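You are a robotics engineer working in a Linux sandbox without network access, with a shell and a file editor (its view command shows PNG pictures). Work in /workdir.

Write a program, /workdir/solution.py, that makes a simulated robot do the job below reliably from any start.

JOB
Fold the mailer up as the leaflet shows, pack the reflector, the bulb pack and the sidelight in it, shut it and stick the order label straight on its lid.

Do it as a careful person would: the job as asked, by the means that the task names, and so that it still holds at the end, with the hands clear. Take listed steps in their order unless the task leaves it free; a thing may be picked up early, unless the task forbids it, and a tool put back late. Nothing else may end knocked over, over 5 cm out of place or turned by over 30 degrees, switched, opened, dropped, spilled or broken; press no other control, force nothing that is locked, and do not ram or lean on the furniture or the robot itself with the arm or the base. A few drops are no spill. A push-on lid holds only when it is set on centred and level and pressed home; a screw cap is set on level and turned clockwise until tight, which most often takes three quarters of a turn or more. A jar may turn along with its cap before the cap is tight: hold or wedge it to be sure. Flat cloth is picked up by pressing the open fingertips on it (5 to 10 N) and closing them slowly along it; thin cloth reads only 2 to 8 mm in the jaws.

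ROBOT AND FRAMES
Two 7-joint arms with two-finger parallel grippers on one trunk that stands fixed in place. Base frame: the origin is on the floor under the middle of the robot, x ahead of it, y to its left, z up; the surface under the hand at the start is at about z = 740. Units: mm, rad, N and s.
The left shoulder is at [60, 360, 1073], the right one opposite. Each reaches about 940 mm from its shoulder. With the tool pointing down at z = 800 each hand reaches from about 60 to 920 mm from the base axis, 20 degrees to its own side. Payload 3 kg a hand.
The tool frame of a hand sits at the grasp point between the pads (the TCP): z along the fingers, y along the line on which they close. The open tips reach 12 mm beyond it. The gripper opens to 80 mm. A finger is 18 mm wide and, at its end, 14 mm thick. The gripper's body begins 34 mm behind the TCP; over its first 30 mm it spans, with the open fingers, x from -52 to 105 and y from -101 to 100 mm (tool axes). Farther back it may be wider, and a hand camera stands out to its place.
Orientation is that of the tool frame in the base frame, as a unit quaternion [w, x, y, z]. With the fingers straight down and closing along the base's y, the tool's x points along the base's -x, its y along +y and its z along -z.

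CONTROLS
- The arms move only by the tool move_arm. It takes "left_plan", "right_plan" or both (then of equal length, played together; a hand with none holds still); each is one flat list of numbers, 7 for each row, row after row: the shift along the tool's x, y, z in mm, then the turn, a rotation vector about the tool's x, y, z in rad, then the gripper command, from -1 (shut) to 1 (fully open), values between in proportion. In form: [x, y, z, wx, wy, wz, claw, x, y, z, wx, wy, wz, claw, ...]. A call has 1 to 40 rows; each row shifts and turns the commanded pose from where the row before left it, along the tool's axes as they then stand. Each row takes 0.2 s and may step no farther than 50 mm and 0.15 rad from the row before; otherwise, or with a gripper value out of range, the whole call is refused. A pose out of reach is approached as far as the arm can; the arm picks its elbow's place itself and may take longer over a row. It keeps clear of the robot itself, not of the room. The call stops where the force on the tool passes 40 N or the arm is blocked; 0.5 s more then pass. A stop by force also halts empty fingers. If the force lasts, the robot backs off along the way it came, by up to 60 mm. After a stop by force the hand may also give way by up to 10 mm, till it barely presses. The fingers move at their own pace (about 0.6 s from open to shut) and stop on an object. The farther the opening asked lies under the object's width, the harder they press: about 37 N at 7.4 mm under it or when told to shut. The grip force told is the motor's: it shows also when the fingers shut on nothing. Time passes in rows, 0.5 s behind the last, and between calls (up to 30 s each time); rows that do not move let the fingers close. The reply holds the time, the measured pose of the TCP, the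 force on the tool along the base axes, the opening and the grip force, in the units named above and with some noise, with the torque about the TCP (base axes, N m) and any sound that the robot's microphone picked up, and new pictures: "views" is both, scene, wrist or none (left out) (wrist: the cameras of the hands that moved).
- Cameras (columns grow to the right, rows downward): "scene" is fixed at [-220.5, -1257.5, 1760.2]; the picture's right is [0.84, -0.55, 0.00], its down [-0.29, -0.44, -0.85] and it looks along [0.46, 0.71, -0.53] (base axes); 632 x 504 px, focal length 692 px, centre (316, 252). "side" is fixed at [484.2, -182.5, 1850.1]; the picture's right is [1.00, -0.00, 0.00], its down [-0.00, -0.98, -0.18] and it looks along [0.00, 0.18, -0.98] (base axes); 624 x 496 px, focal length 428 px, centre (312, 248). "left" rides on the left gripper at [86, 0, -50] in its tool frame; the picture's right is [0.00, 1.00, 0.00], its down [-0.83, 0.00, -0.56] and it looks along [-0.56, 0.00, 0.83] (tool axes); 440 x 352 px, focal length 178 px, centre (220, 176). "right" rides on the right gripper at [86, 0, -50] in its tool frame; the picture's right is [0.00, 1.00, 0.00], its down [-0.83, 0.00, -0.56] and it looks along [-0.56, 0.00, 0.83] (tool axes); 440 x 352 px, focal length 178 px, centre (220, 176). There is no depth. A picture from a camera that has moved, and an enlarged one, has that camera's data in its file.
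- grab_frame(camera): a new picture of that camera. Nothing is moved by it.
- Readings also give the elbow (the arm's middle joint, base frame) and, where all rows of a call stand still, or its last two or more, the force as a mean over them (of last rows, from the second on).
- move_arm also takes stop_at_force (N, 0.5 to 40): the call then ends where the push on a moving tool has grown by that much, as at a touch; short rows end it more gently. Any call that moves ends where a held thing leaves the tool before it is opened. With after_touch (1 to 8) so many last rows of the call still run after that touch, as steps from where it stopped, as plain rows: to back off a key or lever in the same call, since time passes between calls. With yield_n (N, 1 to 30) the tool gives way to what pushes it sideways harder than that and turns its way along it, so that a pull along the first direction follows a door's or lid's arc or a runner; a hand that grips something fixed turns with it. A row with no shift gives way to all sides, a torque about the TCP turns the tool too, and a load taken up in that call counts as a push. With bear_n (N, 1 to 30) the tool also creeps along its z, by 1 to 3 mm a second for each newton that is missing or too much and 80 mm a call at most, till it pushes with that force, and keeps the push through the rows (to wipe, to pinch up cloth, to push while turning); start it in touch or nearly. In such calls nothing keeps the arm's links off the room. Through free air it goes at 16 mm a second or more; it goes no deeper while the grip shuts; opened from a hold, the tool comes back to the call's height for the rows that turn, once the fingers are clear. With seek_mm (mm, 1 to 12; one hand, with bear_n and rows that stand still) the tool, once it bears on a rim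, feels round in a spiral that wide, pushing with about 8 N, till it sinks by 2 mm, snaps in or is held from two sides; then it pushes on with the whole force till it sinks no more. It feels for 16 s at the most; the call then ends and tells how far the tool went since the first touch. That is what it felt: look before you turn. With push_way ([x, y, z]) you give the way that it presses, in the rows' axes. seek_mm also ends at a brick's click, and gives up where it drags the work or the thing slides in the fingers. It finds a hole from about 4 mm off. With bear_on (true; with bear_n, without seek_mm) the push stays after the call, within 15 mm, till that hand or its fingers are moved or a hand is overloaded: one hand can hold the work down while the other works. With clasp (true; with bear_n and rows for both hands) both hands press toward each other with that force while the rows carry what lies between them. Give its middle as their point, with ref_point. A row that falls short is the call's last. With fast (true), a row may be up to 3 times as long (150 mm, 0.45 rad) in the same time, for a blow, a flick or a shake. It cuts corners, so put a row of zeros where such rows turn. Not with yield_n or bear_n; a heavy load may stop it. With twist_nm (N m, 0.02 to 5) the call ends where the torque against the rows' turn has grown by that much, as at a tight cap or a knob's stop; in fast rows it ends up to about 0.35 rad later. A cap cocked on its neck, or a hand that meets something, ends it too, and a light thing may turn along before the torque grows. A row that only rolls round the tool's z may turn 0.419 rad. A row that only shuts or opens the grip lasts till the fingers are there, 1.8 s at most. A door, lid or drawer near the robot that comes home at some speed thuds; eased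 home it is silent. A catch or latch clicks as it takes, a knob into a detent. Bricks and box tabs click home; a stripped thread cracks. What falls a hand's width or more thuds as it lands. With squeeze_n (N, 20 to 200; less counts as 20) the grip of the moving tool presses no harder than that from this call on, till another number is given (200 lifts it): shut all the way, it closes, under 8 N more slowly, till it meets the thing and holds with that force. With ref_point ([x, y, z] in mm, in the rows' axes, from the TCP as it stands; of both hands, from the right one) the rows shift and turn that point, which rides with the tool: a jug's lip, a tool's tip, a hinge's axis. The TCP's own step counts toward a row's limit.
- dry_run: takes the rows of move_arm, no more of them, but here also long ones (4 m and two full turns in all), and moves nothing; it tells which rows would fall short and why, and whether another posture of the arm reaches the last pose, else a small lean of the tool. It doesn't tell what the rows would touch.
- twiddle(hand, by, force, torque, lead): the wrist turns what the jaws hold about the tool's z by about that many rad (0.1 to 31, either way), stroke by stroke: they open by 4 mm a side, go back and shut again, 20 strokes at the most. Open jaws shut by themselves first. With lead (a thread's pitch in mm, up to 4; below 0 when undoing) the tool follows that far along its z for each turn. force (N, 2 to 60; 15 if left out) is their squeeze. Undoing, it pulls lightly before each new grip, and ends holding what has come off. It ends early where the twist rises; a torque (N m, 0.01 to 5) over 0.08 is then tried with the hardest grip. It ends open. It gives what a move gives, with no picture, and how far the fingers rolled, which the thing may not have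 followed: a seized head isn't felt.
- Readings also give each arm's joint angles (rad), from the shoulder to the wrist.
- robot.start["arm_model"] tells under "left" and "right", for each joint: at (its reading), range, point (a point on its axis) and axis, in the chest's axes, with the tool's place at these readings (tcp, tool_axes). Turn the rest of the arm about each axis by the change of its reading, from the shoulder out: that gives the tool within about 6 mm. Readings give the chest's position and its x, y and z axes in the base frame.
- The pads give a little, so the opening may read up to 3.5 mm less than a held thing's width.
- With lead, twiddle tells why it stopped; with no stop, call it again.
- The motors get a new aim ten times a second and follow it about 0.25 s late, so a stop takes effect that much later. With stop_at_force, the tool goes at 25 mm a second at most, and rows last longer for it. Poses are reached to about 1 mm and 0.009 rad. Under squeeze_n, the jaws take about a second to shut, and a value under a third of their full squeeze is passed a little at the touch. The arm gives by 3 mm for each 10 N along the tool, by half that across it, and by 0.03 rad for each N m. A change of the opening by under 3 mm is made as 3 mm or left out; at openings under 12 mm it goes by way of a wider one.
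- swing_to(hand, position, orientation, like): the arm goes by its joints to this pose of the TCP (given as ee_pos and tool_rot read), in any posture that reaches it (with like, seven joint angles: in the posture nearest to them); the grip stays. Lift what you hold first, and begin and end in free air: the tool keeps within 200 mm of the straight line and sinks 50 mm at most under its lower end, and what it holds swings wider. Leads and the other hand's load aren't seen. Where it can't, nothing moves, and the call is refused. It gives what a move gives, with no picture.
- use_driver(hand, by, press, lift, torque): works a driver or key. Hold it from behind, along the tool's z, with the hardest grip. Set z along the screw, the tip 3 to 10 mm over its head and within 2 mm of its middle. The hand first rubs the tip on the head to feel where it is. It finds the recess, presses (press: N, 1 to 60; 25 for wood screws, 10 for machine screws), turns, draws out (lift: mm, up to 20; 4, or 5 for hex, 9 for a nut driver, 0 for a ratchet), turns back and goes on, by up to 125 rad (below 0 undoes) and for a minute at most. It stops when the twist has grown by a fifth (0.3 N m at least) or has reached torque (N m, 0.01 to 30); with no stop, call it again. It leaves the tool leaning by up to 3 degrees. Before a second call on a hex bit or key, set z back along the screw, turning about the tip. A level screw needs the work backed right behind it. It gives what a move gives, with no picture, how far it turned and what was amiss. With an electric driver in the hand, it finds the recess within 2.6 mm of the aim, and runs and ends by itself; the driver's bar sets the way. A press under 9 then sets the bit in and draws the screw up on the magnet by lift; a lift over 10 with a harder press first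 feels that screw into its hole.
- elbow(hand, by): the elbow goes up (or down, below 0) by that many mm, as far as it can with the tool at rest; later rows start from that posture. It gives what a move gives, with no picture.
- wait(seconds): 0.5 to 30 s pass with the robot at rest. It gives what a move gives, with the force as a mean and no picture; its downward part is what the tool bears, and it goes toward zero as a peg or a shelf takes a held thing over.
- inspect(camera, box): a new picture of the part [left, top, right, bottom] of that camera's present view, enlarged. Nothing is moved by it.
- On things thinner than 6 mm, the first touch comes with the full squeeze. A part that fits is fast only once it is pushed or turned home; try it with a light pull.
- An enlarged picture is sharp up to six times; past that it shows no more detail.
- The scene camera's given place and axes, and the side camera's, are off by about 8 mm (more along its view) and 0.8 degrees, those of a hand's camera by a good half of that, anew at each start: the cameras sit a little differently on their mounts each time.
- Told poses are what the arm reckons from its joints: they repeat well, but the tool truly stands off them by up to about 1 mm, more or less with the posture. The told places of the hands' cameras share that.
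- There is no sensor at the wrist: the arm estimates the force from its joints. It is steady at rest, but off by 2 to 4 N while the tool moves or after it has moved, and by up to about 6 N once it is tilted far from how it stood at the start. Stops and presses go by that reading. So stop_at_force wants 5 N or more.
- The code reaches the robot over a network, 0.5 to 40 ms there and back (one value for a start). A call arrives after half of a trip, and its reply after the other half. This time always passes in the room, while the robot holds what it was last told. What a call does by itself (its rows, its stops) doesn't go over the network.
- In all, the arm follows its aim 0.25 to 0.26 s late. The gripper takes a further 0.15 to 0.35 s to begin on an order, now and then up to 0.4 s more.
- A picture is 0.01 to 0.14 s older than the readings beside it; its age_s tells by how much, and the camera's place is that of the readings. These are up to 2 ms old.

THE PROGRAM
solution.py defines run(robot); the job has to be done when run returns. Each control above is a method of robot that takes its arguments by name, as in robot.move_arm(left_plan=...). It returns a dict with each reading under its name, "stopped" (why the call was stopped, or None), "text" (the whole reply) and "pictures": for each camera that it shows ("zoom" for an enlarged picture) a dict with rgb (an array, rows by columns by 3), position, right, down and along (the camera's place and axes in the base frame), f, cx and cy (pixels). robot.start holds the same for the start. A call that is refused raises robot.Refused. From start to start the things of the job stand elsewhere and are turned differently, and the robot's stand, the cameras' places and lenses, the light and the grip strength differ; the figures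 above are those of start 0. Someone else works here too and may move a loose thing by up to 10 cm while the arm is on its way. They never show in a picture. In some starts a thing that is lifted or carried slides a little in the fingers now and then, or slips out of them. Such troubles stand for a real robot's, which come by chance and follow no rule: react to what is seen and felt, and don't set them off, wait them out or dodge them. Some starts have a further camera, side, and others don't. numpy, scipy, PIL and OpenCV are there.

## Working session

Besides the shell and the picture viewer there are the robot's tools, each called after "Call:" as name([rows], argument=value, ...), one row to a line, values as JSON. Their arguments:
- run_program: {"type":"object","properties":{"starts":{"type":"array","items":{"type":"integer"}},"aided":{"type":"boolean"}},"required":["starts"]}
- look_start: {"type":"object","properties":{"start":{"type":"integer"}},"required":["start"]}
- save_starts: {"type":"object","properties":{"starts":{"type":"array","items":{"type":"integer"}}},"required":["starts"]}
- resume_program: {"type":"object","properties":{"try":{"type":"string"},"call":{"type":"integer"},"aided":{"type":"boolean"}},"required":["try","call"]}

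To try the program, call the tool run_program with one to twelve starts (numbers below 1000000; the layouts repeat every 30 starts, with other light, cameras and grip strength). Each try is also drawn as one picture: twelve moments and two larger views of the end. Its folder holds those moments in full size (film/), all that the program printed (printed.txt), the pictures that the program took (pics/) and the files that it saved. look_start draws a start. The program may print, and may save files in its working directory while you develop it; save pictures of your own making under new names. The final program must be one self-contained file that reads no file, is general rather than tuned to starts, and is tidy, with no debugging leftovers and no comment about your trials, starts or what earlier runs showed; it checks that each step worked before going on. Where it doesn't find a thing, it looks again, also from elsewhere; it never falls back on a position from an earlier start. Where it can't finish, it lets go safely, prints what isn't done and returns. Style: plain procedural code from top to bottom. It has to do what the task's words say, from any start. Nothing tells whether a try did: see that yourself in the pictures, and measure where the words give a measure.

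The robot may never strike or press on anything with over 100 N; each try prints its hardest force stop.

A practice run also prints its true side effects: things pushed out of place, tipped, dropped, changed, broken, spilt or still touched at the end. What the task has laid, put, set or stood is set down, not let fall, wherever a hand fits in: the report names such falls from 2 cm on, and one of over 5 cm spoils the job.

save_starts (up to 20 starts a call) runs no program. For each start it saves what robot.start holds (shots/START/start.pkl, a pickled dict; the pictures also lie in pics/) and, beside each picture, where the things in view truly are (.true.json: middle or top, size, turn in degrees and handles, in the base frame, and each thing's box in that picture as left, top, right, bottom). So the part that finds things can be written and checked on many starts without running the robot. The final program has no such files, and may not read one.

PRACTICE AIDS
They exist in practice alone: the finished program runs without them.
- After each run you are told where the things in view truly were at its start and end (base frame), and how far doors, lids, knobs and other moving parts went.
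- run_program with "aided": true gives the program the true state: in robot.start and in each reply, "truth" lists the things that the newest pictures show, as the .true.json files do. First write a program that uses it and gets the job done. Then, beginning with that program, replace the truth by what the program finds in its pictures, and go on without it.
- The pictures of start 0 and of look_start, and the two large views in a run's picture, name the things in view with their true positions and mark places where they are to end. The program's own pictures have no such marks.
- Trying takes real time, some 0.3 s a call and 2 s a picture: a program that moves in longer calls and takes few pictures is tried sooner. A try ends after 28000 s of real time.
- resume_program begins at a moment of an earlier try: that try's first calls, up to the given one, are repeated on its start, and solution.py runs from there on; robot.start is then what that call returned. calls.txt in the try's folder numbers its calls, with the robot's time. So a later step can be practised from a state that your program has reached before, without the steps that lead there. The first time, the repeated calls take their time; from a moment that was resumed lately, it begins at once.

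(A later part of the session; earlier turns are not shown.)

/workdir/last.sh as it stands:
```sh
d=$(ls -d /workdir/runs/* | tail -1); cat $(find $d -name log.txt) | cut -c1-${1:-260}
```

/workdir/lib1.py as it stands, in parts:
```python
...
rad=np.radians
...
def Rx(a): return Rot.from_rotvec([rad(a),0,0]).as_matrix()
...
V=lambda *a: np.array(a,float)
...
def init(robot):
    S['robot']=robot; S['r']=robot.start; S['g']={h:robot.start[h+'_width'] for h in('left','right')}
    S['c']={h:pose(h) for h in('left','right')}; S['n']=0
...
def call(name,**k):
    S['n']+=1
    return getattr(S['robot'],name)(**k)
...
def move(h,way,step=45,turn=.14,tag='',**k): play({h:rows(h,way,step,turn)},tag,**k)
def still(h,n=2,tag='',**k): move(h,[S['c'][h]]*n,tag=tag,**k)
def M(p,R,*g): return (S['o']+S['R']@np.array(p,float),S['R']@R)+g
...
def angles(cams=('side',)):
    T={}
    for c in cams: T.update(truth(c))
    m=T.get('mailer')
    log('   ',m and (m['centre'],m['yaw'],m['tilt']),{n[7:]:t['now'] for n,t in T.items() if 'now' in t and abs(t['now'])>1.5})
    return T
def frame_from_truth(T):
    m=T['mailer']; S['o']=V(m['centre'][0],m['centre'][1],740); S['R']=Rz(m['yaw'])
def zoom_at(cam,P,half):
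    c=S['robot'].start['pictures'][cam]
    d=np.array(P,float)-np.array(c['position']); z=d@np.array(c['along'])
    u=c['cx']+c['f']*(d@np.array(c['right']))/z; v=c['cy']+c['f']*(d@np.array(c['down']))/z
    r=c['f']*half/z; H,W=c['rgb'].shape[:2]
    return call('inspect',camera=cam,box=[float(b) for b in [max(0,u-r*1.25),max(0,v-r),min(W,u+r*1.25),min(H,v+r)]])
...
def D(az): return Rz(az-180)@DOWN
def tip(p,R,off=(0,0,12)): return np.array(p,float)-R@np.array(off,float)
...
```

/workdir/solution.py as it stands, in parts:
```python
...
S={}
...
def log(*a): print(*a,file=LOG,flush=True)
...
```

Call:
run_program(starts=[13], aided=true)

```text
start 13: the program ran to its end; ended at 28 s after 20 calls; force stops 0; side effects: sp mailer is still touched; picture: runs/012_start13/film.png
truly, at the start (base frame, mm): mailer middle [638.0, -58.0, 741.0], turned -180.0 degrees; reflector middle [595.0, 225.0, 748.0], turned 28.0 degrees; mailer inside top [638.0, -62.0, 743.0], turned -180.0 degrees; bulb pack middle [730.0, 257.0, 748.0], turned -164.0 degrees; sidelight middle [542.0, 378.0, 748.0], turned 48.0 degrees; order label middle [521.0, -472.0, 816.0], turned -78.0 degrees; mailer lid middle [638.0, -222.0, 741.0], turned to -0.0 degrees (shut 90.0, open 0.0); mailer right lid wing middle [538.0, -222.0, 741.0], turned to 0.0 degrees (shut 90.0, open 0.0); mailer tuck flap middle [638.0, -300.0, 741.0], turned to -0.0 degrees (shut 90.0, open 0.0); mailer back wall middle [638.0, -141.0, 741.0], turned to -0.0 degrees (shut 90.0, open 0.0); mailer right back ear middle [531.0, -140.0, 741.0], turned to 0.0 degrees (shut 90.0, open 0.0); mailer left lid wing middle [738.0, -222.0, 741.0], turned to 0.0 degrees (shut 90.0, open 0.0);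 mailer right front ear middle [531.0, 23.0, 741.0], turned to -0.0 degrees (shut 90.0, open 0.0); mailer left back ear middle [746.0, -139.0, 741.0], turned to 0.0 degrees (shut 90.0, open 0.0); mailer right outer wall middle [518.0, -58.0, 741.0], turned to -0.0 degrees (shut 90.0, open 0.0); label feeder middle [574.0, -461.0, 777.0], turned -78.0 degrees
truly, at the end (base frame, mm): mailer middle [639.0, -58.0, 741.0], turned -180.0 degrees; reflector middle [595.0, 225.0, 748.0], turned 28.0 degrees; mailer inside top [639.0, -62.0, 743.0], turned -180.0 degrees; bulb pack middle [730.0, 257.0, 748.0], turned -164.0 degrees; sidelight middle [542.0, 378.0, 748.0], turned 48.0 degrees; order label middle [521.0, -472.0, 816.0], turned -78.0 degrees; mailer back wall middle [639.0, -141.0, 741.0], turned to 0.0 degrees (shut 90.0, open 0.0); mailer front wall middle [639.0, 23.0, 751.0], turned to 17.0 degrees (shut 90.0, open 0.0); mailer right outer wall middle [519.0, -58.0, 741.0], turned to 0.0 degrees (shut 90.0, open 0.0); mailer left outer wall middle [759.0, -58.0, 741.0], turned to 0.0 degrees (shut 90.0, open 0.0); mailer right back ear middle [531.0, -140.0, 742.0], turned to 0.0 degrees (shut 90.0, open 0.0); mailer left back ear middle [746.0, -140.0, 742.0], turned to 0.0 degrees (shut 90.0, open 0.0); mailer right front ear middle [531.0, 22.0, 750.0], turned to 0.0 degrees (shut 90.0, open 0.0); mailer left front ear middle [746.0, 22.0, 750.0], turned to 0.0 degrees (shut 90.0, open 0.0); mailer lid middle [639.0, -223.0, 742.0], turned to -0.0 degrees (shut 90.0, open 0.0); mailer right wall top middle [484.0, -58.0, 742.0], turned to -0.0 degrees (shut 90.0, open 0.0)
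truly, parts that move: mailer lid turns from 90 (shut) to 0 (open) degrees: -0 at the start, -0 to -0 on the way, -0 at the end; mailer right lid wing turns from 90 (shut) to 0 (open) degrees: 0 at the start, 0 to 0 on the way, 0 at the end; mailer tuck flap turns from 90 (shut) to 0 (open) degrees: -0 at the start, -0 to -0 on the way, -0 at the end; mailer back wall turns from 90 (shut) to 0 (open) degrees: -0 at the start, -0 to -0 on the way, 0 at the end; mailer right back ear turns from 90 (shut) to 0 (open) degrees: 0 at the start, 0 to 0 on the way, 0 at the end; mailer left lid wing turns from 90 (shut) to 0 (open) degrees: 0 at the start, 0 to 0 on the way, 0 at the end; mailer right front ear turns from 90 (shut) to 0 (open) degrees: -0 at the start, -0 to -0 on the way, 0 at the end; mailer left back ear turns from 90 (shut) to 0 (open) degrees: 0 at the start, 0 to 0 on the way, 0 at the end
```

```bash
cd /workdir; sh last.sh | grep -v -E "^(left_|right_|chest)"
```

```text
#1  r p -0.4 15.0 21.3 | e 0.4 0.1 -0.4 | F -0.7 -1.8 -1.5 w60.0 
#2  r p 0.1 15.4 17.7 | e -0.1 -0.3 -6.8 | F 4.9 1.1 14.4 w60.0 
#3  l p 30.3 -173.2 18.2 | e -0.3 -0.3 -0.2 | F -0.5 -0.4 -1.0 w80.0 
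#4  l p 30.3 -171.4 12.5 | e -0.3 -0.1 -0.2 | F -0.5 0.2 0.7 w80.0 
#5  l p 30.3 -167.8 12.7 | e -0.3 2.8 -0.4 | F -1.4 -6.6 0.2 w79.3 
#6  l p 30.4 -167.8 16.5 | e -0.4 3.1 1.0 | F -0.4 -6.1 -0.6 w79.3 
    ([638.0, -58.0, 741.0], -180.0, 0) {'front wall': 3.6}
#8  l p 30.5 -166.9 21.8 | e -0.5 3.0 0.9 | F 0.4 -9.6 -1.9 w79.2 
    ([638.0, -58.0, 741.0], -180.0, 0) {'front wall': 8.3}
#10  l p 30.4 -165.1 30.8 | e -0.4 4.1 2.1 | F 0.9 -7.4 -1.7 w79.1 
    ([638.0, -58.0, 741.0], -180.0, 0) {'front wall': 16.6}
#12  l p 30.5 -160.5 41.7 | e -0.5 4.1 0.8 | F 0.8 -13.3 2.3 w79.0 
    ([638.0, -58.0, 741.0], -180.0, 0) {'front wall': 27.5}
#14  l p 30.3 -150.0 56.3 | e -0.3 3.4 -1.2 | F 4.0 -10.4 3.8 w79.0 
    ([638.0, -58.0, 741.0], -180.0, 0) {'front wall': 44.1}
#17  l p 29.9 -183.7 52.1 | e 0.1 0.2 -0.1 | F 0.1 -0.0 1.6 w80.0 
    ([639.0, -58.0, 741.0], -180.0, 0) {'front wall': 17.0}
    ([639.0, -58.0, 741.0], -180.0, 0) {'front wall': 17.0}
```

```bash
cd /workdir; cat lib1.py > solution.py; cat >> solution.py <<'E'
def run(robot):
    init(robot); frame_from_truth({t['name']:t for t in robot.start['truth']})
    RH=Rx(-30)@D(90)
    move('right',[M(tip((0,30,150),RH),RH,60),M(tip((0,30,12),RH),RH)])
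    move('right',[M(tip((0,30,0),RH),RH)],step=1.5)
    R=D(0); off=(0,53.5*np.sign((R.T@V(0,1,0))[1]),12)
    P=lambda y,z: M(tip((30,y,z),R,off),R)
    move('left',[P(-130,100)+(80,),P(-120,6)])
    move('left',[P(-118,.3)],step=3)
    move('left',[P(-111.5,.3)],step=2)
    def arc(a,r=60.5): return P(-51.5-r*np.cos(rad(a))+1.2*np.sin(rad(a)),1.5+r*np.sin(rad(a))-1.2*np.cos(rad(a)))
    move('left',[arc(x) for x in np.arange(3,61,3)]); angles()
    move('left',[P(-130,70)]); angles()
    R=Rx(35)@D(-90)
    sg=np.sign((R.T@V(0,1,0))[0])
    def Q(a,r=45,t=1.5):
        return M(tip((30,-51.5-r*np.cos(rad(a))-t*np.sin(rad(a)),1.5+r*np.sin(rad(a))-t*np.cos(rad(a))),R,(sg*9,0,9)),R)
    move('left',[M(tip((30,-140,60),R),R,0),M(tip((30,-125,15),R),R),Q(25,55)])
    a0=25
    for a in (75,90,105,120,135):
        move('left',[Q(x,50) for x in np.arange(a0+5,a+1,5)]); still('left'); angles()
        a0=a-50
        move('left',[Q(x,50) for x in np.arange(a-5,a0-1,-5)]); angles()
    zoom_at('scene',M((0,-60,30),R)[0],150)
    call('wait',seconds=30)
    angles()
E
```

```text
(no output)
```

Call:
run_program(starts=[13], aided=true)

```text
start 13: the program ran to its end; ended at 84 s after 38 calls; force stops 1, the hardest at 40 N; side effects: sp mailer is still touched; sp mailer front is still touched; picture: runs/013_start13/film.png
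truly, at the start (base frame, mm): mailer middle [638.0, -58.0, 741.0], turned -180.0 degrees; reflector middle [595.0, 225.0, 748.0], turned 28.0 degrees; mailer inside top [638.0, -62.0, 743.0], turned -180.0 degrees; bulb pack middle [730.0, 257.0, 748.0], turned -164.0 degrees; sidelight middle [542.0, 378.0, 748.0], turned 48.0 degrees; order label middle [521.0, -472.0, 816.0], turned -78.0 degrees; mailer lid middle [638.0, -222.0, 741.0], turned to -0.0 degrees (shut 90.0, open 0.0); mailer right lid wing middle [538.0, -222.0, 741.0], turned to 0.0 degrees (shut 90.0, open 0.0); mailer tuck flap middle [638.0, -300.0, 741.0], turned to -0.0 degrees (shut 90.0, open 0.0); mailer back wall middle [638.0, -141.0, 741.0], turned to -0.0 degrees (shut 90.0, open 0.0); mailer right back ear middle [531.0, -140.0, 741.0], turned to 0.0 degrees (shut 90.0, open 0.0); mailer left lid wing middle [738.0, -222.0, 741.0], turned to 0.0 degrees (shut 90.0, open 0.0); mailer right front ear middle [531.0, 23.0, 741.0], turned to -0.0 degrees (shut 90.0, open 0.0); mailer left back ear middle [746.0, -139.0, 741.0], turned to 0.0 degrees (shut 90.0, open 0.0); mailer right outer wall middle [518.0, -58.0, 741.0], turned to -0.0 degrees (shut 90.0, open 0.0); label feeder middle [574.0, -461.0, 777.0], turned -78.0 degrees
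truly, at the end (base frame, mm): mailer middle [639.0, -63.0, 762.0], turned -180.0 degrees; reflector middle [595.0, 225.0, 748.0], turned 28.0 degrees; mailer inside top [639.0, -67.0, 762.0], turned -180.0 degrees; bulb pack middle [730.0, 257.0, 748.0], turned -164.0 degrees; sidelight middle [542.0, 378.0, 748.0], turned 48.0 degrees; order label middle [521.0, -472.0, 816.0], turned -78.0 degrees; mailer front wall middle [639.0, 2.0, 807.0], turned to 36.6 degrees (shut 90.0, open 0.0); mailer back wall middle [639.0, -143.0, 742.0], turned to 20.2 degrees (shut 90.0, open 0.0); mailer right front ear middle [531.0, 0.0, 806.0], turned to 0.5 degrees (shut 90.0, open 0.0); mailer left back ear middle [747.0, -141.0, 742.0], turned to 0.1 degrees (shut 90.0, open 0.0); mailer right back ear middle [532.0, -141.0, 743.0], turned to 0.8 degrees (shut 90.0, open 0.0); mailer right outer wall middle [519.0, -63.0, 762.0], turned to -0.0 degrees (shut 90.0, open 0.0); mailer left outer wall middle [759.0, -63.0, 762.0], turned to -0.0 degrees (shut 90.0, open 0.0); mailer lid middle [640.0, -224.0, 741.0], turned to 1.2 degrees (shut 90.0, open 0.0); mailer left front ear middle [747.0, 1.0, 806.0], turned to 0.2 degrees (shut 90.0, open 0.0); mailer right wall top middle [484.0, -63.0, 762.0], turned to -0.0 degrees (shut 90.0, open 0.0)
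truly, parts that move: mailer lid turns from 90 (shut) to 0 (open) degrees: -0 at the start, -0.1 to 1.2 on the way, 1.2 at the end; mailer right lid wing turns from 90 (shut) to 0 (open) degrees: 0 at the start, 0 to 0 on the way, 0 at the end; mailer tuck flap turns from 90 (shut) to 0 (open) degrees: -0 at the start, -0 to -0 on the way, -0 at the end; mailer back wall turns from 90 (shut) to 0 (open) degrees: -0 at the start, -0 to 29.3 on the way, 20.2 at the end; mailer right back ear turns from 90 (shut) to 0 (open) degrees: 0 at the start, 0 to 0.8 on the way, 0.8 at the end; mailer left lid wing turns from 90 (shut) to 0 (open) degrees: 0 at the start, 0 to 0 on the way, 0 at the end; mailer right front ear turns from 90 (shut) to 0 (open) degrees: -0 at the start, -0 to 0.8 on the way, 0.5 at the end; mailer left back ear turns from 90 (shut) to 0 (open) degrees: 0 at the start, 0 to 0.1 on the way, 0.1 at the end
```

```bash
cd /workdir; sh last.sh | grep -v -E "^(left_|right_|chest)"
```

```text
#1  r p -0.7 36.2 22.0 | e 0.7 -0.2 0.4 | F -1.5 -1.0 -1.8 w60.0 
#2  r p -0.5 36.0 17.9 | e 0.5 -0.0 -7.5 | F 4.4 1.5 14.5 w60.0 
#3  l p 30.4 -173.4 18.6 | e -0.4 -0.1 -0.6 | F -0.7 -0.7 0.7 w80.0 
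#4  l p 30.5 -171.0 12.5 | e -0.5 -0.5 -0.2 | F -0.9 -1.7 1.0 w80.0 
#5  l p 30.2 -167.9 12.6 | e -0.2 2.9 -0.3 | F 0.9 -6.7 2.7 w79.3 
#6  l p 30.0 -136.9 66.9 | e 0.0 2.7 -1.6 | F 4.2 -7.3 4.1 w79.2 
    ([638.0, -58.0, 741.0], -180.0, 0) {'front wall': 60.1}
#8  l p 30.1 -183.2 82.8 | e -0.1 -0.3 -0.8 | F 1.2 -0.4 1.3 w80.0 
    ([639.0, -58.0, 741.0], -180.0, 0) {'front wall': 26.2}
#10  l p 30.3 -115.3 25.2 | e -0.3 0.8 0.4 | F -1.9 -2.5 1.9 w0.0 
#11  l p 30.0 -80.8 50.7 | e 0.0 2.4 0.9 | F -0.2 -5.9 -3.2 w0.0 
#12  l p 30.1 -80.8 50.8 | e -0.1 2.4 0.8 | F -0.2 -5.8 -3.1 w0.0 
    ([639.0, -59.0, 749.0], -180.0, 8) {'front wall': 55.6, 'back wall': 8.1}
#14  l p 29.9 -110.3 23.3 | e 0.1 0.3 0.2 | F -2.1 -0.6 3.1 w0.0 
    ([639.0, -58.0, 741.0], -180.0, 0) {'front wall': 31.0}
#16  l p 29.3 -69.0 53.3 | e 0.7 3.5 0.4 | F -0.7 -10.2 0.5 w0.0 
#17  l p 29.6 -68.8 53.0 | e 0.4 3.3 0.7 | F -0.9 -9.9 0.4 w0.0 
    ([639.0, -60.0, 755.0], -180.0, 15) {'front wall': 58.6, 'back wall': 15.2, 'right outer wall': 2.4, 'left outer wall': 2.3}
#19  l p 29.7 -103.6 34.7 | e 0.3 0.3 0.0 | F -0.5 -2.3 -0.9 w0.0 
    ([639.0, -58.0, 741.0], -180.0, 0) {'front wall': 42.3}
#21  l p 29.8 -55.7 51.1 | e 0.2 3.2 1.3 | F -1.0 -7.8 -1.9 w0.0 
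#22  l p 29.7 -55.6 51.2 | e 0.3 3.1 1.2 | F -1.8 -6.8 -3.0 w0.0 
    ([639.0, -64.0, 764.0], -180.0, 26) {'front wall': 40.2, 'back wall': 25.8, 'right outer wall': 3.4, 'left outer wall': 3.5}
#24  l p 30.5 -93.9 43.5 | e -0.5 -0.0 0.3 | F 1.1 -1.9 -0.1 w0.0 
    ([639.0, -59.0, 745.0], -180.0, 4) {'front wall': 46.4, 'back wall': 8.3, 'right outer wall': 1.6}
#26  l p 28.2 -47.5 48.5 | e 1.8 7.2 -0.7 | F 0.9 -20.5 1.9 w0.0 
#27  l p 28.2 -47.5 48.5 | e 1.8 7.2 -0.7 | F 0.8 -19.9 1.8 w0.0 
    ([639.0, -65.0, 766.0], -180.0, 29) {'front wall': 39.1, 'back wall': 29.1, 'right outer wall': 4.3, 'left outer wall': 4.2}
#29  l p 29.8 -82.6 49.6 | e 0.2 0.1 0.6 | F -0.2 -1.1 0.0 w0.0 
    ([639.0, -59.0, 751.0], -180.0, 10) {'front wall': 46.1, 'back wall': 11.9, 'left outer wall': 2.5, 'right outer wall': 2.6}
#31  l p 26.5 -40.4 42.2 | e 0.0 0.0 0.0 | F -2.4 -3.6 0.2 w0.0 stopped in row 13 (right hand): the force on the tool passed its limit at 4
#32  l p 26.6 -40.9 42.1 | e -0.1 0.5 0.1 | F -2.2 -1.9 0.4 w0.0 
    ([640.0, -66.0, 768.0], -180.0, 30) {'back wall': 28.9, 'front wall': 40.4}
#34  l p 30.0 -70.3 53.5 | e 0.0 0.4 -0.1 | F -2.1 0.7 2.1 w0.0 
    ([639.0, -63.0, 762.0], -180.0, 21) {'front wall': 36.6, 'back wall': 20.2}
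    ([639.0, -63.0, 762.0], -180.0, 21) {'front wall': 36.6, 'back wall': 20.2}
```

```bash
cd /workdir; python3 - <<'E'
s=open('solution.py').read()
s=s.replace("RH=Rx(-30)@D(90)","RH=Rx(-45)@D(90)").replace("tip((0,30,150),RH)","tip((0,-15,150),RH)").replace("tip((0,30,12),RH)","tip((0,-15,14),RH)").replace("tip((0,30,0),RH)","tip((0,-15,0),RH)")
s=s.replace("for a in (75,90,105,120,135):","for a in (75,90,105,120,135,150):\n        if a==120: move('right',[M(tip((0,-15,14),RH),RH),M(tip((0,35,14),RH),RH)]); move('right',[M(tip((0,35,1),RH),RH)],step=2)")
s=s.replace("a0=a-50","a0=a-(50 if a<100 else 65)")
open('solution.py','w').write(s)
E
```

```text
(no output)
```

Call:
run_program(starts=[13], aided=true)

```text
start 13: the program ran to its end; ended at 99 s after 45 calls; force stops 0; side effects: sp mailer front is still touched; sp mailer lid is still touched; picture: runs/014_start13/film.png
truly, at the start (base frame, mm): mailer middle [638.0, -58.0, 741.0], turned -180.0 degrees; reflector middle [595.0, 225.0, 748.0], turned 28.0 degrees; mailer inside top [638.0, -62.0, 743.0], turned -180.0 degrees; bulb pack middle [730.0, 257.0, 748.0], turned -164.0 degrees; sidelight middle [542.0, 378.0, 748.0], turned 48.0 degrees; order label middle [521.0, -472.0, 816.0], turned -78.0 degrees; mailer lid middle [638.0, -222.0, 741.0], turned to -0.0 degrees (shut 90.0, open 0.0); mailer right lid wing middle [538.0, -222.0, 741.0], turned to 0.0 degrees (shut 90.0, open 0.0); mailer tuck flap middle [638.0, -300.0, 741.0], turned to -0.0 degrees (shut 90.0, open 0.0); mailer back wall middle [638.0, -141.0, 741.0], turned to -0.0 degrees (shut 90.0, open 0.0); mailer right back ear middle [531.0, -140.0, 741.0], turned to 0.0 degrees (shut 90.0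, open 0.0); mailer left lid wing middle [738.0, -222.0, 741.0], turned to 0.0 degrees (shut 90.0, open 0.0); mailer right front ear middle [531.0, 23.0, 741.0], turned to -0.0 degrees (shut 90.0, open 0.0); mailer left back ear middle [746.0, -139.0, 741.0], turned to 0.0 degrees (shut 90.0, open 0.0); mailer right outer wall middle [518.0, -58.0, 741.0], turned to -0.0 degrees (shut 90.0, open 0.0); label feeder middle [574.0, -461.0, 777.0], turned -78.0 degrees
truly, at the end (base frame, mm): mailer middle [639.0, -60.0, 742.0], turned -180.0 degrees; reflector middle [595.0, 225.0, 748.0], turned 28.0 degrees; mailer inside top [639.0, -64.0, 743.0], turned -180.0 degrees; bulb pack middle [730.0, 257.0, 748.0], turned -164.0 degrees; sidelight middle [542.0, 378.0, 748.0], turned 48.0 degrees; order label middle [521.0, -472.0, 816.0], turned -78.0 degrees; mailer front wall middle [639.0, -5.0, 773.0], turned to 84.7 degrees (shut 90.0, open 0.0); mailer back wall middle [639.0, -143.0, 741.0], turned to 0.0 degrees (shut 90.0, open 0.0); mailer right front ear middle [531.0, -4.0, 771.0], turned to -4.4 degrees (shut 90.0, open 0.0); mailer left back ear middle [746.0, -141.0, 742.0], turned to 0.2 degrees (shut 90.0, open 0.0); mailer right back ear middle [531.0, -141.0, 742.0], turned to 0.2 degrees (shut 90.0, open 0.0); mailer left outer wall middle [759.0, -60.0, 742.0], turned to 0.0 degrees (shut 90.0, open 0.0); mailer right outer wall middle [519.0, -60.0, 742.0], turned to 0.0 degrees (shut 90.0, open 0.0); mailer lid middle [639.0, -224.0, 741.0], turned to 0.1 degrees (shut 90.0, open 0.0); mailer left front ear middle [746.0, -4.0, 771.0], turned to -4.4 degrees (shut 90.0, open 0.0); mailer right wall top middle [484.0, -60.0, 742.0], turned to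 0.0 degrees (shut 90.0, open 0.0)
truly, parts that move: mailer lid turns from 90 (shut) to 0 (open) degrees: -0 at the start, -0 to 0.1 on the way, 0.1 at the end; mailer right lid wing turns from 90 (shut) to 0 (open) degrees: 0 at the start, 0 to 0 on the way, 0 at the end; mailer tuck flap turns from 90 (shut) to 0 (open) degrees: -0 at the start, -0 to -0 on the way, -0 at the end; mailer back wall turns from 90 (shut) to 0 (open) degrees: -0 at the start, -0.1 to 6 on the way, 0 at the end; mailer right back ear turns from 90 (shut) to 0 (open) degrees: 0 at the start, 0 to 0.2 on the way, 0.2 at the end; mailer left lid wing turns from 90 (shut) to 0 (open) degrees: 0 at the start, 0 to 0 on the way, 0 at the end; mailer right front ear turns from 90 (shut) to 0 (open) degrees: -0 at the start, -16.5 to -0 on the way, -4.4 at the end; mailer left back ear turns from 90 (shut) to 0 (open) degrees: 0 at the start, 0 to 0.2 on the way, 0.2 at the end
```

```bash
cd /workdir; sh last.sh | grep -v -E "^(left_|right_|chest)"
```

```text
#1  r p -1.2 -8.4 30.3 | e 1.2 1.9 -7.8 | F 0.7 -4.0 15.2 w60.0 
#2  r p -2.4 -9.6 24.1 | e 2.4 3.1 -15.6 | F 5.7 -4.6 31.2 w60.0 
#3  l p 30.2 -174.2 18.4 | e -0.2 0.7 -0.4 | F -0.3 -0.4 0.6 w80.0 
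#4  l p 30.6 -171.7 12.7 | e -0.6 0.2 -0.4 | F -1.8 -0.6 0.3 w80.0 
#5  l p 31.0 -167.7 12.7 | e -1.0 2.7 -0.4 | F 1.9 -6.4 2.2 w79.4 
#6  l p 30.9 -136.9 67.2 | e -0.9 2.7 -1.9 | F 4.1 -7.7 2.4 w79.3 
    ([638.0, -58.0, 741.0], -180.0, 0) {'front wall': 60.0}
#8  l p 29.8 -183.3 82.0 | e 0.2 -0.2 0.0 | F 1.0 -0.0 -0.1 w80.0 
    ([638.0, -58.0, 742.0], -180.0, 0) {'front wall': 26.2}
#10  l p 29.5 -114.7 25.0 | e 0.5 0.2 0.6 | F -1.7 -3.5 3.6 w0.0 
#11  l p 29.6 -80.4 50.3 | e 0.4 2.0 1.3 | F -0.5 -5.3 -1.7 w0.0 
#12  l p 29.6 -80.3 50.4 | e 0.4 1.9 1.2 | F -0.3 -5.0 -1.6 w0.0 
    ([638.0, -58.0, 747.0], -180.0, 6) {'front wall': 61.3, 'back wall': 6.0}
#14  l p 30.0 -109.7 23.1 | e -0.0 -0.3 0.4 | F -1.6 -1.2 0.9 w0.0 
    ([638.0, -58.0, 742.0], -180.0, 1) {'front wall': 30.3}
#16  l p 29.2 -66.7 53.5 | e 0.8 1.2 0.2 | F -1.1 -6.1 -1.1 w0.0 
#17  l p 29.3 -66.4 53.5 | e 0.7 0.9 0.2 | F -0.6 -5.9 -1.4 w0.0 
    ([638.0, -58.0, 746.0], -180.0, 5) {'front wall': 84.4, 'back wall': 5.4}
#19  l p 29.9 -103.4 34.6 | e 0.1 0.1 0.1 | F -1.2 -0.5 2.9 w0.0 
    ([638.0, -58.0, 742.0], -180.0, 0) {'front wall': 42.1}
#21  l p 29.1 -53.2 53.5 | e 0.9 0.7 -1.1 | F -0.5 -5.0 2.0 w0.0 
#22  l p 29.2 -53.1 53.5 | e 0.8 0.6 -1.1 | F -0.6 -4.6 2.2 w0.0 
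    ([638.0, -58.0, 745.0], -180.0, 4) {'front wall': 105.2, 'back wall': 3.9}
#24  l p 30.0 -102.7 34.5 | e -0.0 -0.6 0.2 | F -0.6 -1.3 1.3 w0.0 
    ([638.0, -58.0, 742.0], -180.0, 0) {'front wall': 53.9}
#26  r p -1.1 37.5 29.9 | e 1.1 6.0 -7.4 | F -0.8 -13.1 16.7 w60.0 
#27  r p -2.0 36.9 24.6 | e 2.0 6.6 -15.1 | F 3.7 -12.0 31.8 w60.0 
#28  l p 29.5 -41.3 48.1 | e 0.5 1.0 -0.3 | F -0.5 -5.0 1.3 w0.0 
#29  l p 29.5 -41.2 48.0 | e 0.5 0.9 -0.2 | F -0.7 -5.4 1.3 w0.0 
    ([638.0, -59.0, 743.0], -180.0, 2) {'front wall': 121.7, 'back wall': 2.0}
#31  l p 29.6 -93.6 43.8 | e 0.4 -0.3 0.0 | F 0.1 -0.5 -0.2 w0.0 
    ([638.0, -59.0, 742.0], -180.0, 0) {'front wall': 63.5}
#33  l p 29.6 -32.1 41.0 | e 0.4 2.4 -0.9 | F 2.0 -9.8 3.1 w0.0 
#34  l p 29.6 -31.8 40.8 | e 0.4 2.1 -0.7 | F 1.6 -8.8 2.8 w0.0 
    ([638.0, -59.0, 743.0], -180.0, 2) {'front wall': 137.0, 'back wall': 1.9, 'right front ear': -2.8, 'left front ear': -2.8}
#36  l p 29.7 -82.3 50.0 | e 0.3 -0.2 0.2 | F -2.4 -1.2 0.5 w0.0 
    ([638.0, -59.0, 742.0], -180.0, 0) {'front wall': 73.3}
#38  l p 29.2 -28.9 35.2 | e 0.8 7.4 -5.2 | F 7.3 -21.6 14.9 w0.0 
#39  l p 29.3 -27.7 34.2 | e 0.7 6.2 -4.2 | F 5.7 -18.4 12.8 w0.0 
    ([639.0, -59.0, 741.0], -180.0, 0) {'front wall': 144.9, 'right front ear': -16.5, 'left front ear': -16.5}
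#41  l p 30.2 -69.9 52.7 | e -0.2 0.0 0.7 | F -1.1 -0.6 2.1 w0.0 
    ([639.0, -59.0, 742.0], -180.0, 0) {'front wall': 84.8, 'right front ear': -4.5, 'left front ear': -4.5}
    ([639.0, -60.0, 742.0], -180.0, 0) {'front wall': 84.7, 'right front ear': -4.4, 'left front ear': -4.4}
```

```bash
cd /workdir; cat lib1.py > solution.py; cat >> solution.py <<'E'
def run(robot):
    init(robot); frame_from_truth({t['name']:t for t in robot.start['truth']})
    RH=Rx(-40)@D(-90)
    move('right',[M(tip((0,5,150),RH),RH,60),M(tip((0,5,14),RH),RH)])
    move('right',[M(tip((0,5,0),RH),RH)],step=1.5)
    R=D(0); off=(0,53.5*np.sign((R.T@V(0,1,0))[1]),12)
    P=lambda y,z: M(tip((30,y,z),R,off),R)
    move('left',[P(-130,100)+(80,),P(-120,6)])
    move('left',[P(-118,.3)],step=3)
    move('left',[P(-111.5,.3)],step=2)
    def arc(a,r=60.5): return P(-51.5-r*np.cos(rad(a))+1.2*np.sin(rad(a)),1.5+r*np.sin(rad(a))-1.2*np.cos(rad(a)))
    move('left',[arc(x) for x in np.arange(3,61,3)]); angles()
    call('wait',seconds=30)
    move('left',[P(-130,70)]); angles()
    R=Rx(30)@D(-90)
    sg=np.sign((R.T@V(0,1,0))[0])
    def Q(a,r=45,t=1.5):
        R=Rx(np.interp(a,[90,150],[30,10]))@D(-90)
        return M(tip((20,-51.5-r*np.cos(rad(a))-(t+3)*np.sin(rad(a)),1.5+r*np.sin(rad(a))-(t+3)*np.cos(rad(a))),R,(sg*6,0,9)),R)
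    move('left',[M(tip((30,-140,60),R),R,0),M(tip((30,-125,15),R),R),Q(25,55)])
    move('left',[Q(x,50) for x in np.arange(30,106,5)]); angles()
    move('left',[Q(x,50) for x in np.arange(100,40,-5)]); angles()
    for i in range(3): move('left',[Q(x,50) for x in list(np.arange(45,106,10))+list(np.arange(95,40,-10))])
    angles()
    move('right',[M(tip((0,5,14),RH),RH),M(tip((0,100,14),RH),RH)]); move('right',[M(tip((0,100,0),RH),RH)],step=2)
    a0=45
    for a in (150,165,175):
        move('left',[Q(x,50) for x in np.arange(a0+5,a+1,5)]); still('left'); angles()
        a0=60
        move('left',[Q(x,50) for x in np.arange(a-5,a0-1,-5)]); angles()
    # reverse
    move('left',[M(tip((30,-100,100),R),R),M(tip((30,-10,100),D(-90)),D(-90))])
    R=D(-90)
    for y in (-55,-70,-85):
        move('left',[M(tip((30,-10,50),R),R),M(tip((30,y+10.5,50),R),R)],step=8); angles()
        move('left',[M(tip((30,-10,50),R),R)],step=8); angles()
E
```

```text
(no output)
```

Call:
run_program(starts=[13], aided=true)

```text
start 13: the program ran to its end; ended at 120 s after 49 calls; force stops 2, the hardest at 41 N; side effects: sp mailer front is still touched; sp mailer back is still touched; picture: runs/015_start13/film.png
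truly, at the start (base frame, mm): mailer middle [638.0, -58.0, 741.0], turned -180.0 degrees; reflector middle [595.0, 225.0, 748.0], turned 28.0 degrees; mailer inside top [638.0, -62.0, 743.0], turned -180.0 degrees; bulb pack middle [730.0, 257.0, 748.0], turned -164.0 degrees; sidelight middle [542.0, 378.0, 748.0], turned 48.0 degrees; order label middle [521.0, -472.0, 816.0], turned -78.0 degrees; mailer lid middle [638.0, -222.0, 741.0], turned to -0.0 degrees (shut 90.0, open 0.0); mailer right lid wing middle [538.0, -222.0, 741.0], turned to 0.0 degrees (shut 90.0, open 0.0); mailer tuck flap middle [638.0, -300.0, 741.0], turned to -0.0 degrees (shut 90.0, open 0.0); mailer back wall middle [638.0, -141.0, 741.0], turned to -0.0 degrees (shut 90.0, open 0.0); mailer right back ear middle [531.0, -140.0, 741.0], turned to 0.0 degrees (shut 90.0, open 0.0); mailer left lid wing middle [738.0, -222.0, 741.0], turned to 0.0 degrees (shut 90.0, open 0.0); mailer right front ear middle [531.0, 23.0, 741.0], turned to -0.0 degrees (shut 90.0, open 0.0); mailer left back ear middle [746.0, -139.0, 741.0], turned to 0.0 degrees (shut 90.0, open 0.0); mailer right outer wall middle [518.0, -58.0, 741.0], turned to -0.0 degrees (shut 90.0, open 0.0); label feeder middle [574.0, -461.0, 777.0], turned -78.0 degrees
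truly, at the end (base frame, mm): mailer middle [644.0, -70.0, 741.0], turned -180.0 degrees; reflector middle [595.0, 225.0, 748.0], turned 28.0 degrees; mailer inside top [644.0, -74.0, 743.0], turned -180.0 degrees; bulb pack middle [730.0, 257.0, 748.0], turned -164.0 degrees; sidelight middle [542.0, 378.0, 748.0], turned 48.0 degrees; order label middle [521.0, -472.0, 816.0], turned -78.0 degrees; mailer back wall middle [644.0, -153.0, 741.0], turned to -0.0 degrees (shut 90.0, open 0.0); mailer front wall middle [644.0, -32.0, 770.0], turned to 115.4 degrees (shut 90.0, open 0.0); mailer lid middle [644.0, -235.0, 742.0], turned to 0.0 degrees (shut 90.0, open 0.0); mailer right front ear middle [536.0, -31.0, 769.0], turned to -2.3 degrees (shut 90.0, open 0.0); mailer right back ear middle [536.0, -152.0, 742.0], turned to 0.6 degrees (shut 90.0, open 0.0); mailer right outer wall middle [524.0, -70.0, 742.0], turned to 0.4 degrees (shut 90.0, open 0.0); mailer left back ear middle [751.0, -152.0, 742.0], turned to 0.5 degrees (shut 90.0, open 0.0); mailer right lid wing middle [544.0, -234.0, 742.0], turned to 0.2 degrees (shut 90.0, open 0.0); mailer left lid wing middle [744.0, -234.0, 742.0], turned to 0.2 degrees (shut 90.0, open 0.0); mailer right wall top middle [489.0, -70.0, 742.0], turned to -0.1 degrees (shut 90.0, open 0.0)
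truly, parts that move: mailer lid turns from 90 (shut) to 0 (open) degrees: -0 at the start, -0 to 0.1 on the way, 0 at the end; mailer right lid wing turns from 90 (shut) to 0 (open) degrees: 0 at the start, 0 to 0.2 on the way, 0.2 at the end; mailer tuck flap turns from 90 (shut) to 0 (open) degrees: -0 at the start, -0 to -0 on the way, -0 at the end; mailer back wall turns from 90 (shut) to 0 (open) degrees: -0 at the start, -0 to 0.2 on the way, -0 at the end; mailer right back ear turns from 90 (shut) to 0 (open) degrees: 0 at the start, 0 to 0.6 on the way, 0.6 at the end; mailer left lid wing turns from 90 (shut) to 0 (open) degrees: 0 at the start, 0 to 0.2 on the way, 0.2 at the end; mailer right front ear turns from 90 (shut) to 0 (open) degrees: -0 at the start, -13.4 to -0 on the way, -2.3 at the end; mailer left back ear turns from 90 (shut) to 0 (open) degrees: 0 at the start, 0 to 0.6 on the way, 0.5 at the end
```

```bash
cd /workdir; sh last.sh | grep -v -E "^(left_|right_|chest)"
```

```text
#1  r p 0.1 12.9 23.4 | e -0.1 -0.2 -0.2 | F -0.1 -0.2 -1.2 w60.0 
#2  r p -0.7 13.0 17.9 | e 0.7 -0.3 -8.7 | F 6.9 -0.0 19.3 w60.1 
#3  l p 29.7 -173.7 18.4 | e 0.3 0.2 -0.4 | F -0.1 -1.2 1.0 w80.0 
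#4  l p 29.9 -171.3 12.5 | e 0.1 -0.2 -0.2 | F -1.4 -0.1 0.3 w80.0 
#5  l p 30.3 -167.9 12.5 | e -0.3 2.9 -0.2 | F 0.6 -7.5 1.9 w79.3 
#6  l p 30.2 -136.3 67.6 | e -0.2 2.1 -2.3 | F 4.2 -9.5 3.4 w79.2 
    ([638.0, -58.0, 741.0], -180.0, 0) {'front wall': 60.7}
#9  l p 30.3 -183.4 82.1 | e -0.3 -0.1 -0.1 | F -0.0 -1.0 -0.7 w80.0 
    ([639.0, -58.0, 741.0], -180.0, 0) {'front wall': 33.3}
#11  l p 20.1 -113.8 24.9 | e -0.1 0.9 0.6 | F -0.5 -0.5 1.6 w0.0 
#12  l p 19.6 -54.5 57.6 | e 0.4 2.4 -1.0 | F 0.6 -6.0 1.1 w0.0 
    ([639.0, -58.0, 741.0], -180.0, 0) {'front wall': 103.1}
#14  l p 20.4 -100.7 37.7 | e -0.4 1.0 0.8 | F -1.5 0.7 2.3 w0.0 
    ([639.0, -58.0, 741.0], -180.0, 0) {'front wall': 50.9}
#16  l p 20.2 -100.6 38.7 | e -0.2 0.9 -0.2 | F -1.9 -0.1 1.2 w0.0 
#17  l p 20.2 -100.8 38.8 | e -0.2 1.1 -0.3 | F -1.7 1.4 -0.6 w0.0 
#18  l p 20.0 -100.4 38.7 | e 0.0 0.7 -0.2 | F -0.2 -0.2 1.4 w0.0 
    ([639.0, -58.0, 741.0], -180.0, 0) {'front wall': 52.5}
#20  r p 0.3 106.9 23.4 | e -0.3 0.8 -0.2 | F -1.4 -1.9 -1.9 w60.0 
#21  r p -0.7 107.6 17.9 | e 0.7 0.1 -8.7 | F 7.6 0.3 19.7 w60.2 
#22  l p 18.8 -26.1 42.1 | e 1.2 8.2 -3.9 | F 1.1 -17.4 7.4 w0.0 
#23  l p 19.0 -24.7 40.7 | e 1.0 6.8 -2.5 | F 0.5 -16.7 5.8 w0.0 
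    ([640.0, -59.0, 742.0], 180.0, 0) {'front wall': 143.7, 'right front ear': -13.4, 'left front ear': -13.4}
#25  l p 20.5 -90.0 47.2 | e -0.5 -0.1 0.1 | F -1.0 -2.0 1.8 w0.0 
    ([640.0, -59.0, 742.0], 180.0, 0) {'front wall': 76.4, 'right front ear': -1.6, 'left front ear': -1.6}
#27  l p 18.2 -22.3 43.8 | e 0.0 0.0 0.0 | F -0.8 -1.0 2.5 w1.1 stopped in row 21 (left hand): the force on the tool passed its limit at 40
#28  l p 18.3 -22.2 43.5 | e -0.1 -0.1 0.3 | F -0.1 -2.7 7.9 w0.4 
    ([642.0, -62.0, 741.0], 180.0, 0) {'front wall': 140.5, 'right front ear': -8.4, 'left front ear': -8.4}
#30  l p 20.9 -90.0 44.0 | e -0.9 -0.1 3.3 | F -0.5 -1.7 2.0 w0.0 
    ([642.0, -64.0, 742.0], 180.0, 0) {'front wall': 81.1, 'right front ear': -2.0, 'left front ear': -2.0}
#32  l p 16.5 -16.6 41.4 | e 0.0 0.0 0.0 | F -0.7 -5.5 4.7 w0.0 stopped in row 23 (left hand): the force on the tool passed its limit at 41
#33  l p 17.3 -17.6 42.0 | e -0.8 1.0 -0.6 | F -2.4 -2.2 4.3 w0.0 
    ([644.0, -70.0, 741.0], -180.0, 0) {'front wall': 139.5, 'right front ear': -8.0, 'left front ear': -8.0}
#35  l p 21.8 -90.8 46.6 | e -1.8 0.7 0.7 | F -1.2 -1.0 2.1 w0.0 
    ([644.0, -70.0, 742.0], -180.0, 0) {'front wall': 82.7, 'right front ear': -2.3, 'left front ear': -2.3}
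#37  l p 31.6 -10.3 110.6 | e -1.6 0.3 1.4 | F -0.0 -1.0 -1.4 w0.0 
#38  l p 31.6 -45.0 61.6 | e -1.6 0.5 0.4 | F -1.5 -1.5 0.0 w0.0 
    ([644.0, -70.0, 741.0], -180.0, 0) {'front wall': 71.1, 'right front ear': -2.3}
#40  l p 31.8 -10.6 61.4 | e -1.8 0.6 0.6 | F 1.8 -2.3 -1.2 w0.0 
    ([644.0, -70.0, 741.0], -180.0, 0) {'front wall': 71.1, 'right front ear': -2.3}
#42  l p 31.6 -60.0 61.8 | e -1.6 0.5 0.2 | F 1.3 -0.3 0.1 w0.0 
    ([644.0, -70.0, 741.0], -180.0, 0) {'front wall': 56.8, 'right front ear': -2.3}
#44  l p 32.1 -10.5 61.0 | e -2.1 0.5 1.0 | F 1.2 -2.8 -0.2 w0.0 
    ([644.0, -70.0, 741.0], -180.0, 0) {'front wall': 65.3, 'right front ear': -2.3}
#46  l p 30.9 -75.2 61.6 | e -0.9 0.7 0.4 | F 1.2 -1.3 0.4 w0.0 
    ([644.0, -70.0, 741.0], -180.0, 0) {'front wall': 47.9, 'right front ear': -2.3}
#48  l p 30.8 -5.9 71.1 | e -0.8 -4.1 -9.1 | F -0.2 3.8 17.2 w0.0 
    ([644.0, -70.0, 741.0], -180.0, 0) {'front wall': 115.4, 'right front ear': -2.3}
```

```bash
cd /workdir; python3 - <<'E'
s=open('solution.py').read()
a=s.index("    move('left',[Q(x,50) for x in np.arange(30,106,5)]); angles()")
s=s[:a].replace("    call('wait',seconds=30)\n","")+'''    move('left',[Q(x,50) for x in np.arange(30,106,5)])
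    move('left',[Q(x,50) for x in np.arange(100,40,-10)])
    move('right',[M(tip((0,5,14),RH),RH),M(tip((0,40,14),RH),RH)]); move('right',[M(tip((0,40,0),RH),RH)],step=2)
    for w in (0,5,10,15,30,60,120):
        move('left',[Q(x,50) for x in np.arange(55,126,10)]); angles()
        for i in range(int(np.ceil(w/30))): call('wait',seconds=min(w,30))
        move('left',[Q(x,50) for x in np.arange(115,50,-10)]); log(w,S['r']['t']);angles()
    call('wait',seconds=30); angles()
    call('wait',seconds=30); angles()
    move('left',[M(tip((30,-100,100),R),R),M(tip((30,-20,100),D(-90)),D(-90))])
    R=D(-90)
    for y in (-62,-70,-80,-90):
        move('left',[M(tip((30,-20,45),R),R),M(tip((30,y+10.5,45),R),R)],step=8); angles()
        move('left',[M(tip((30,-20,45),R),R)],step=8); angles()
'''
open('solution.py','w').write(s)
E
```

```text
(no output)
```

Call:
run_program(starts=[13], aided=true)

```text
start 13: the program ran to its end; ended at 385 s after 73 calls; force stops 0; side effects: sp mailer is still touched; picture: runs/016_start13/film.png
truly, at the start (base frame, mm): mailer middle [638.0, -58.0, 741.0], turned -180.0 degrees; reflector middle [595.0, 225.0, 748.0], turned 28.0 degrees; mailer inside top [638.0, -62.0, 743.0], turned -180.0 degrees; bulb pack middle [730.0, 257.0, 748.0], turned -164.0 degrees; sidelight middle [542.0, 378.0, 748.0], turned 48.0 degrees; order label middle [521.0, -472.0, 816.0], turned -78.0 degrees; mailer lid middle [638.0, -222.0, 741.0], turned to -0.0 degrees (shut 90.0, open 0.0); mailer right lid wing middle [538.0, -222.0, 741.0], turned to 0.0 degrees (shut 90.0, open 0.0); mailer tuck flap middle [638.0, -300.0, 741.0], turned to -0.0 degrees (shut 90.0, open 0.0); mailer back wall middle [638.0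, -141.0, 741.0], turned to -0.0 degrees (shut 90.0, open 0.0); mailer right back ear middle [531.0, -140.0, 741.0], turned to 0.0 degrees (shut 90.0, open 0.0); mailer left lid wing middle [738.0, -222.0, 741.0], turned to 0.0 degrees (shut 90.0, open 0.0); mailer right front ear middle [531.0, 23.0, 741.0], turned to -0.0 degrees (shut 90.0, open 0.0); mailer left back ear middle [746.0, -139.0, 741.0], turned to 0.0 degrees (shut 90.0, open 0.0); mailer right outer wall middle [518.0, -58.0, 741.0], turned to -0.0 degrees (shut 90.0, open 0.0); label feeder middle [574.0, -461.0, 777.0], turned -78.0 degrees
truly, at the end (base frame, mm): mailer middle [641.0, -60.0, 741.0], turned -180.0 degrees; reflector middle [595.0, 225.0, 748.0], turned 28.0 degrees; mailer inside top [641.0, -64.0, 743.0], turned -180.0 degrees; bulb pack middle [730.0, 257.0, 748.0], turned -164.0 degrees; sidelight middle [542.0, 378.0, 748.0], turned 48.0 degrees; order label middle [521.0, -472.0, 816.0], turned -78.0 degrees; mailer back wall middle [641.0, -143.0, 742.0], turned to 0.1 degrees (shut 90.0, open 0.0); mailer front wall middle [640.0, 8.0, 768.0], turned to 59.7 degrees (shut 90.0, open 0.0); mailer right front ear middle [533.0, 6.0, 767.0], turned to 0.0 degrees (shut 90.0, open 0.0); mailer right outer wall middle [521.0, -60.0, 742.0], turned to 0.1 degrees (shut 90.0, open 0.0); mailer right back ear middle [533.0, -142.0, 742.0], turned to 0.1 degrees (shut 90.0, open 0.0); mailer left back ear middle [749.0, -141.0, 742.0], turned to 0.0 degrees (shut 90.0, open 0.0); mailer lid middle [641.0, -224.0, 742.0], turned to -0.1 degrees (shut 90.0, open 0.0); mailer left outer wall middle [761.0, -59.0, 742.0], turned to 0.0 degrees (shut 90.0, open 0.0); mailer right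 wall top middle [486.0, -61.0, 742.0], turned to -0.1 degrees (shut 90.0, open 0.0); mailer left front ear middle [748.0, 8.0, 767.0], turned to 0.0 degrees (shut 90.0, open 0.0)
truly, parts that move: mailer lid turns from 90 (shut) to 0 (open) degrees: -0 at the start, -0.1 to -0 on the way, -0.1 at the end; mailer right lid wing turns from 90 (shut) to 0 (open) degrees: 0 at the start, 0 to 0 on the way, -0 at the end; mailer tuck flap turns from 90 (shut) to 0 (open) degrees: -0 at the start, -0 to -0 on the way, -0 at the end; mailer back wall turns from 90 (shut) to 0 (open) degrees: -0 at the start, -0 to 0.3 on the way, 0.1 at the end; mailer right back ear turns from 90 (shut) to 0 (open) degrees: 0 at the start, 0 to 0.1 on the way, 0.1 at the end; mailer left lid wing turns from 90 (shut) to 0 (open) degrees: 0 at the start, 0 to 0 on the way, 0 at the end; mailer right front ear turns from 90 (shut) to 0 (open) degrees: -0 at the start, -0 to -0 on the way, 0 at the end; mailer left back ear turns from 90 (shut) to 0 (open) degrees: 0 at the start, 0 to 0 on the way, 0 at the end
```

```bash
cd /workdir; sh last.sh | grep -v -E "^(left_|right_|chest|#)"
```

```text
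    ([638.0, -58.0, 741.0], -180.0, 0) {'front wall': 60.3}
    ([639.0, -58.0, 741.0], -180.0, 0) {'front wall': 26.5}
    ([639.0, -59.0, 742.0], -180.0, 0) {'front wall': 124.6}
0 33.6
    ([639.0, -59.0, 741.0], -180.0, 0) {'front wall': 62.0}
    ([639.0, -59.0, 742.0], -180.0, 0) {'front wall': 125.0}
5 43.3
    ([639.0, -59.0, 741.0], -180.0, 0) {'front wall': 72.4}
    ([639.0, -59.0, 742.0], -180.0, 0) {'front wall': 125.6}
10 58.0
    ([639.0, -59.0, 741.0], -180.0, 0) {'front wall': 74.1}
    ([639.0, -59.0, 742.0], -180.0, 0) {'front wall': 125.0}
15 77.7
    ([639.0, -59.0, 741.0], -180.0, 0) {'front wall': 74.1}
    ([640.0, -59.0, 742.0], -180.0, 0) {'front wall': 124.9}
30 112.4
    ([640.0, -59.0, 741.0], -180.0, 0) {'front wall': 74.1}
    ([640.0, -59.0, 742.0], -180.0, 0) {'front wall': 125.4}
60 177.6
    ([640.0, -59.0, 741.0], -180.0, 0) {'front wall': 74.6}
    ([640.0, -59.0, 742.0], -180.0, 0) {'front wall': 125.7}
120 303.9
    ([640.0, -60.0, 741.0], -180.0, 0) {'front wall': 74.6}
    ([640.0, -60.0, 741.0], -180.0, 0) {'front wall': 74.5}
    ([641.0, -60.0, 741.0], -180.0, 0) {'front wall': 74.5}
    ([641.0, -60.0, 741.0], -180.0, 0) {'front wall': 74.3}
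    ([641.0, -60.0, 741.0], -180.0, 0) {'front wall': 74.3}
    ([641.0, -60.0, 741.0], -180.0, 0) {'front wall': 65.0}
    ([641.0, -60.0, 741.0], -180.0, 0) {'front wall': 65.0}
    ([641.0, -60.0, 741.0], -180.0, 0) {'front wall': 55.3}
    ([641.0, -60.0, 741.0], -180.0, 0) {'front wall': 59.7}
    ([641.0, -60.0, 741.0], -180.0, 0) {'front wall': 47.9}
    ([641.0, -60.0, 741.0], -180.0, 0) {'front wall': 59.7}
```

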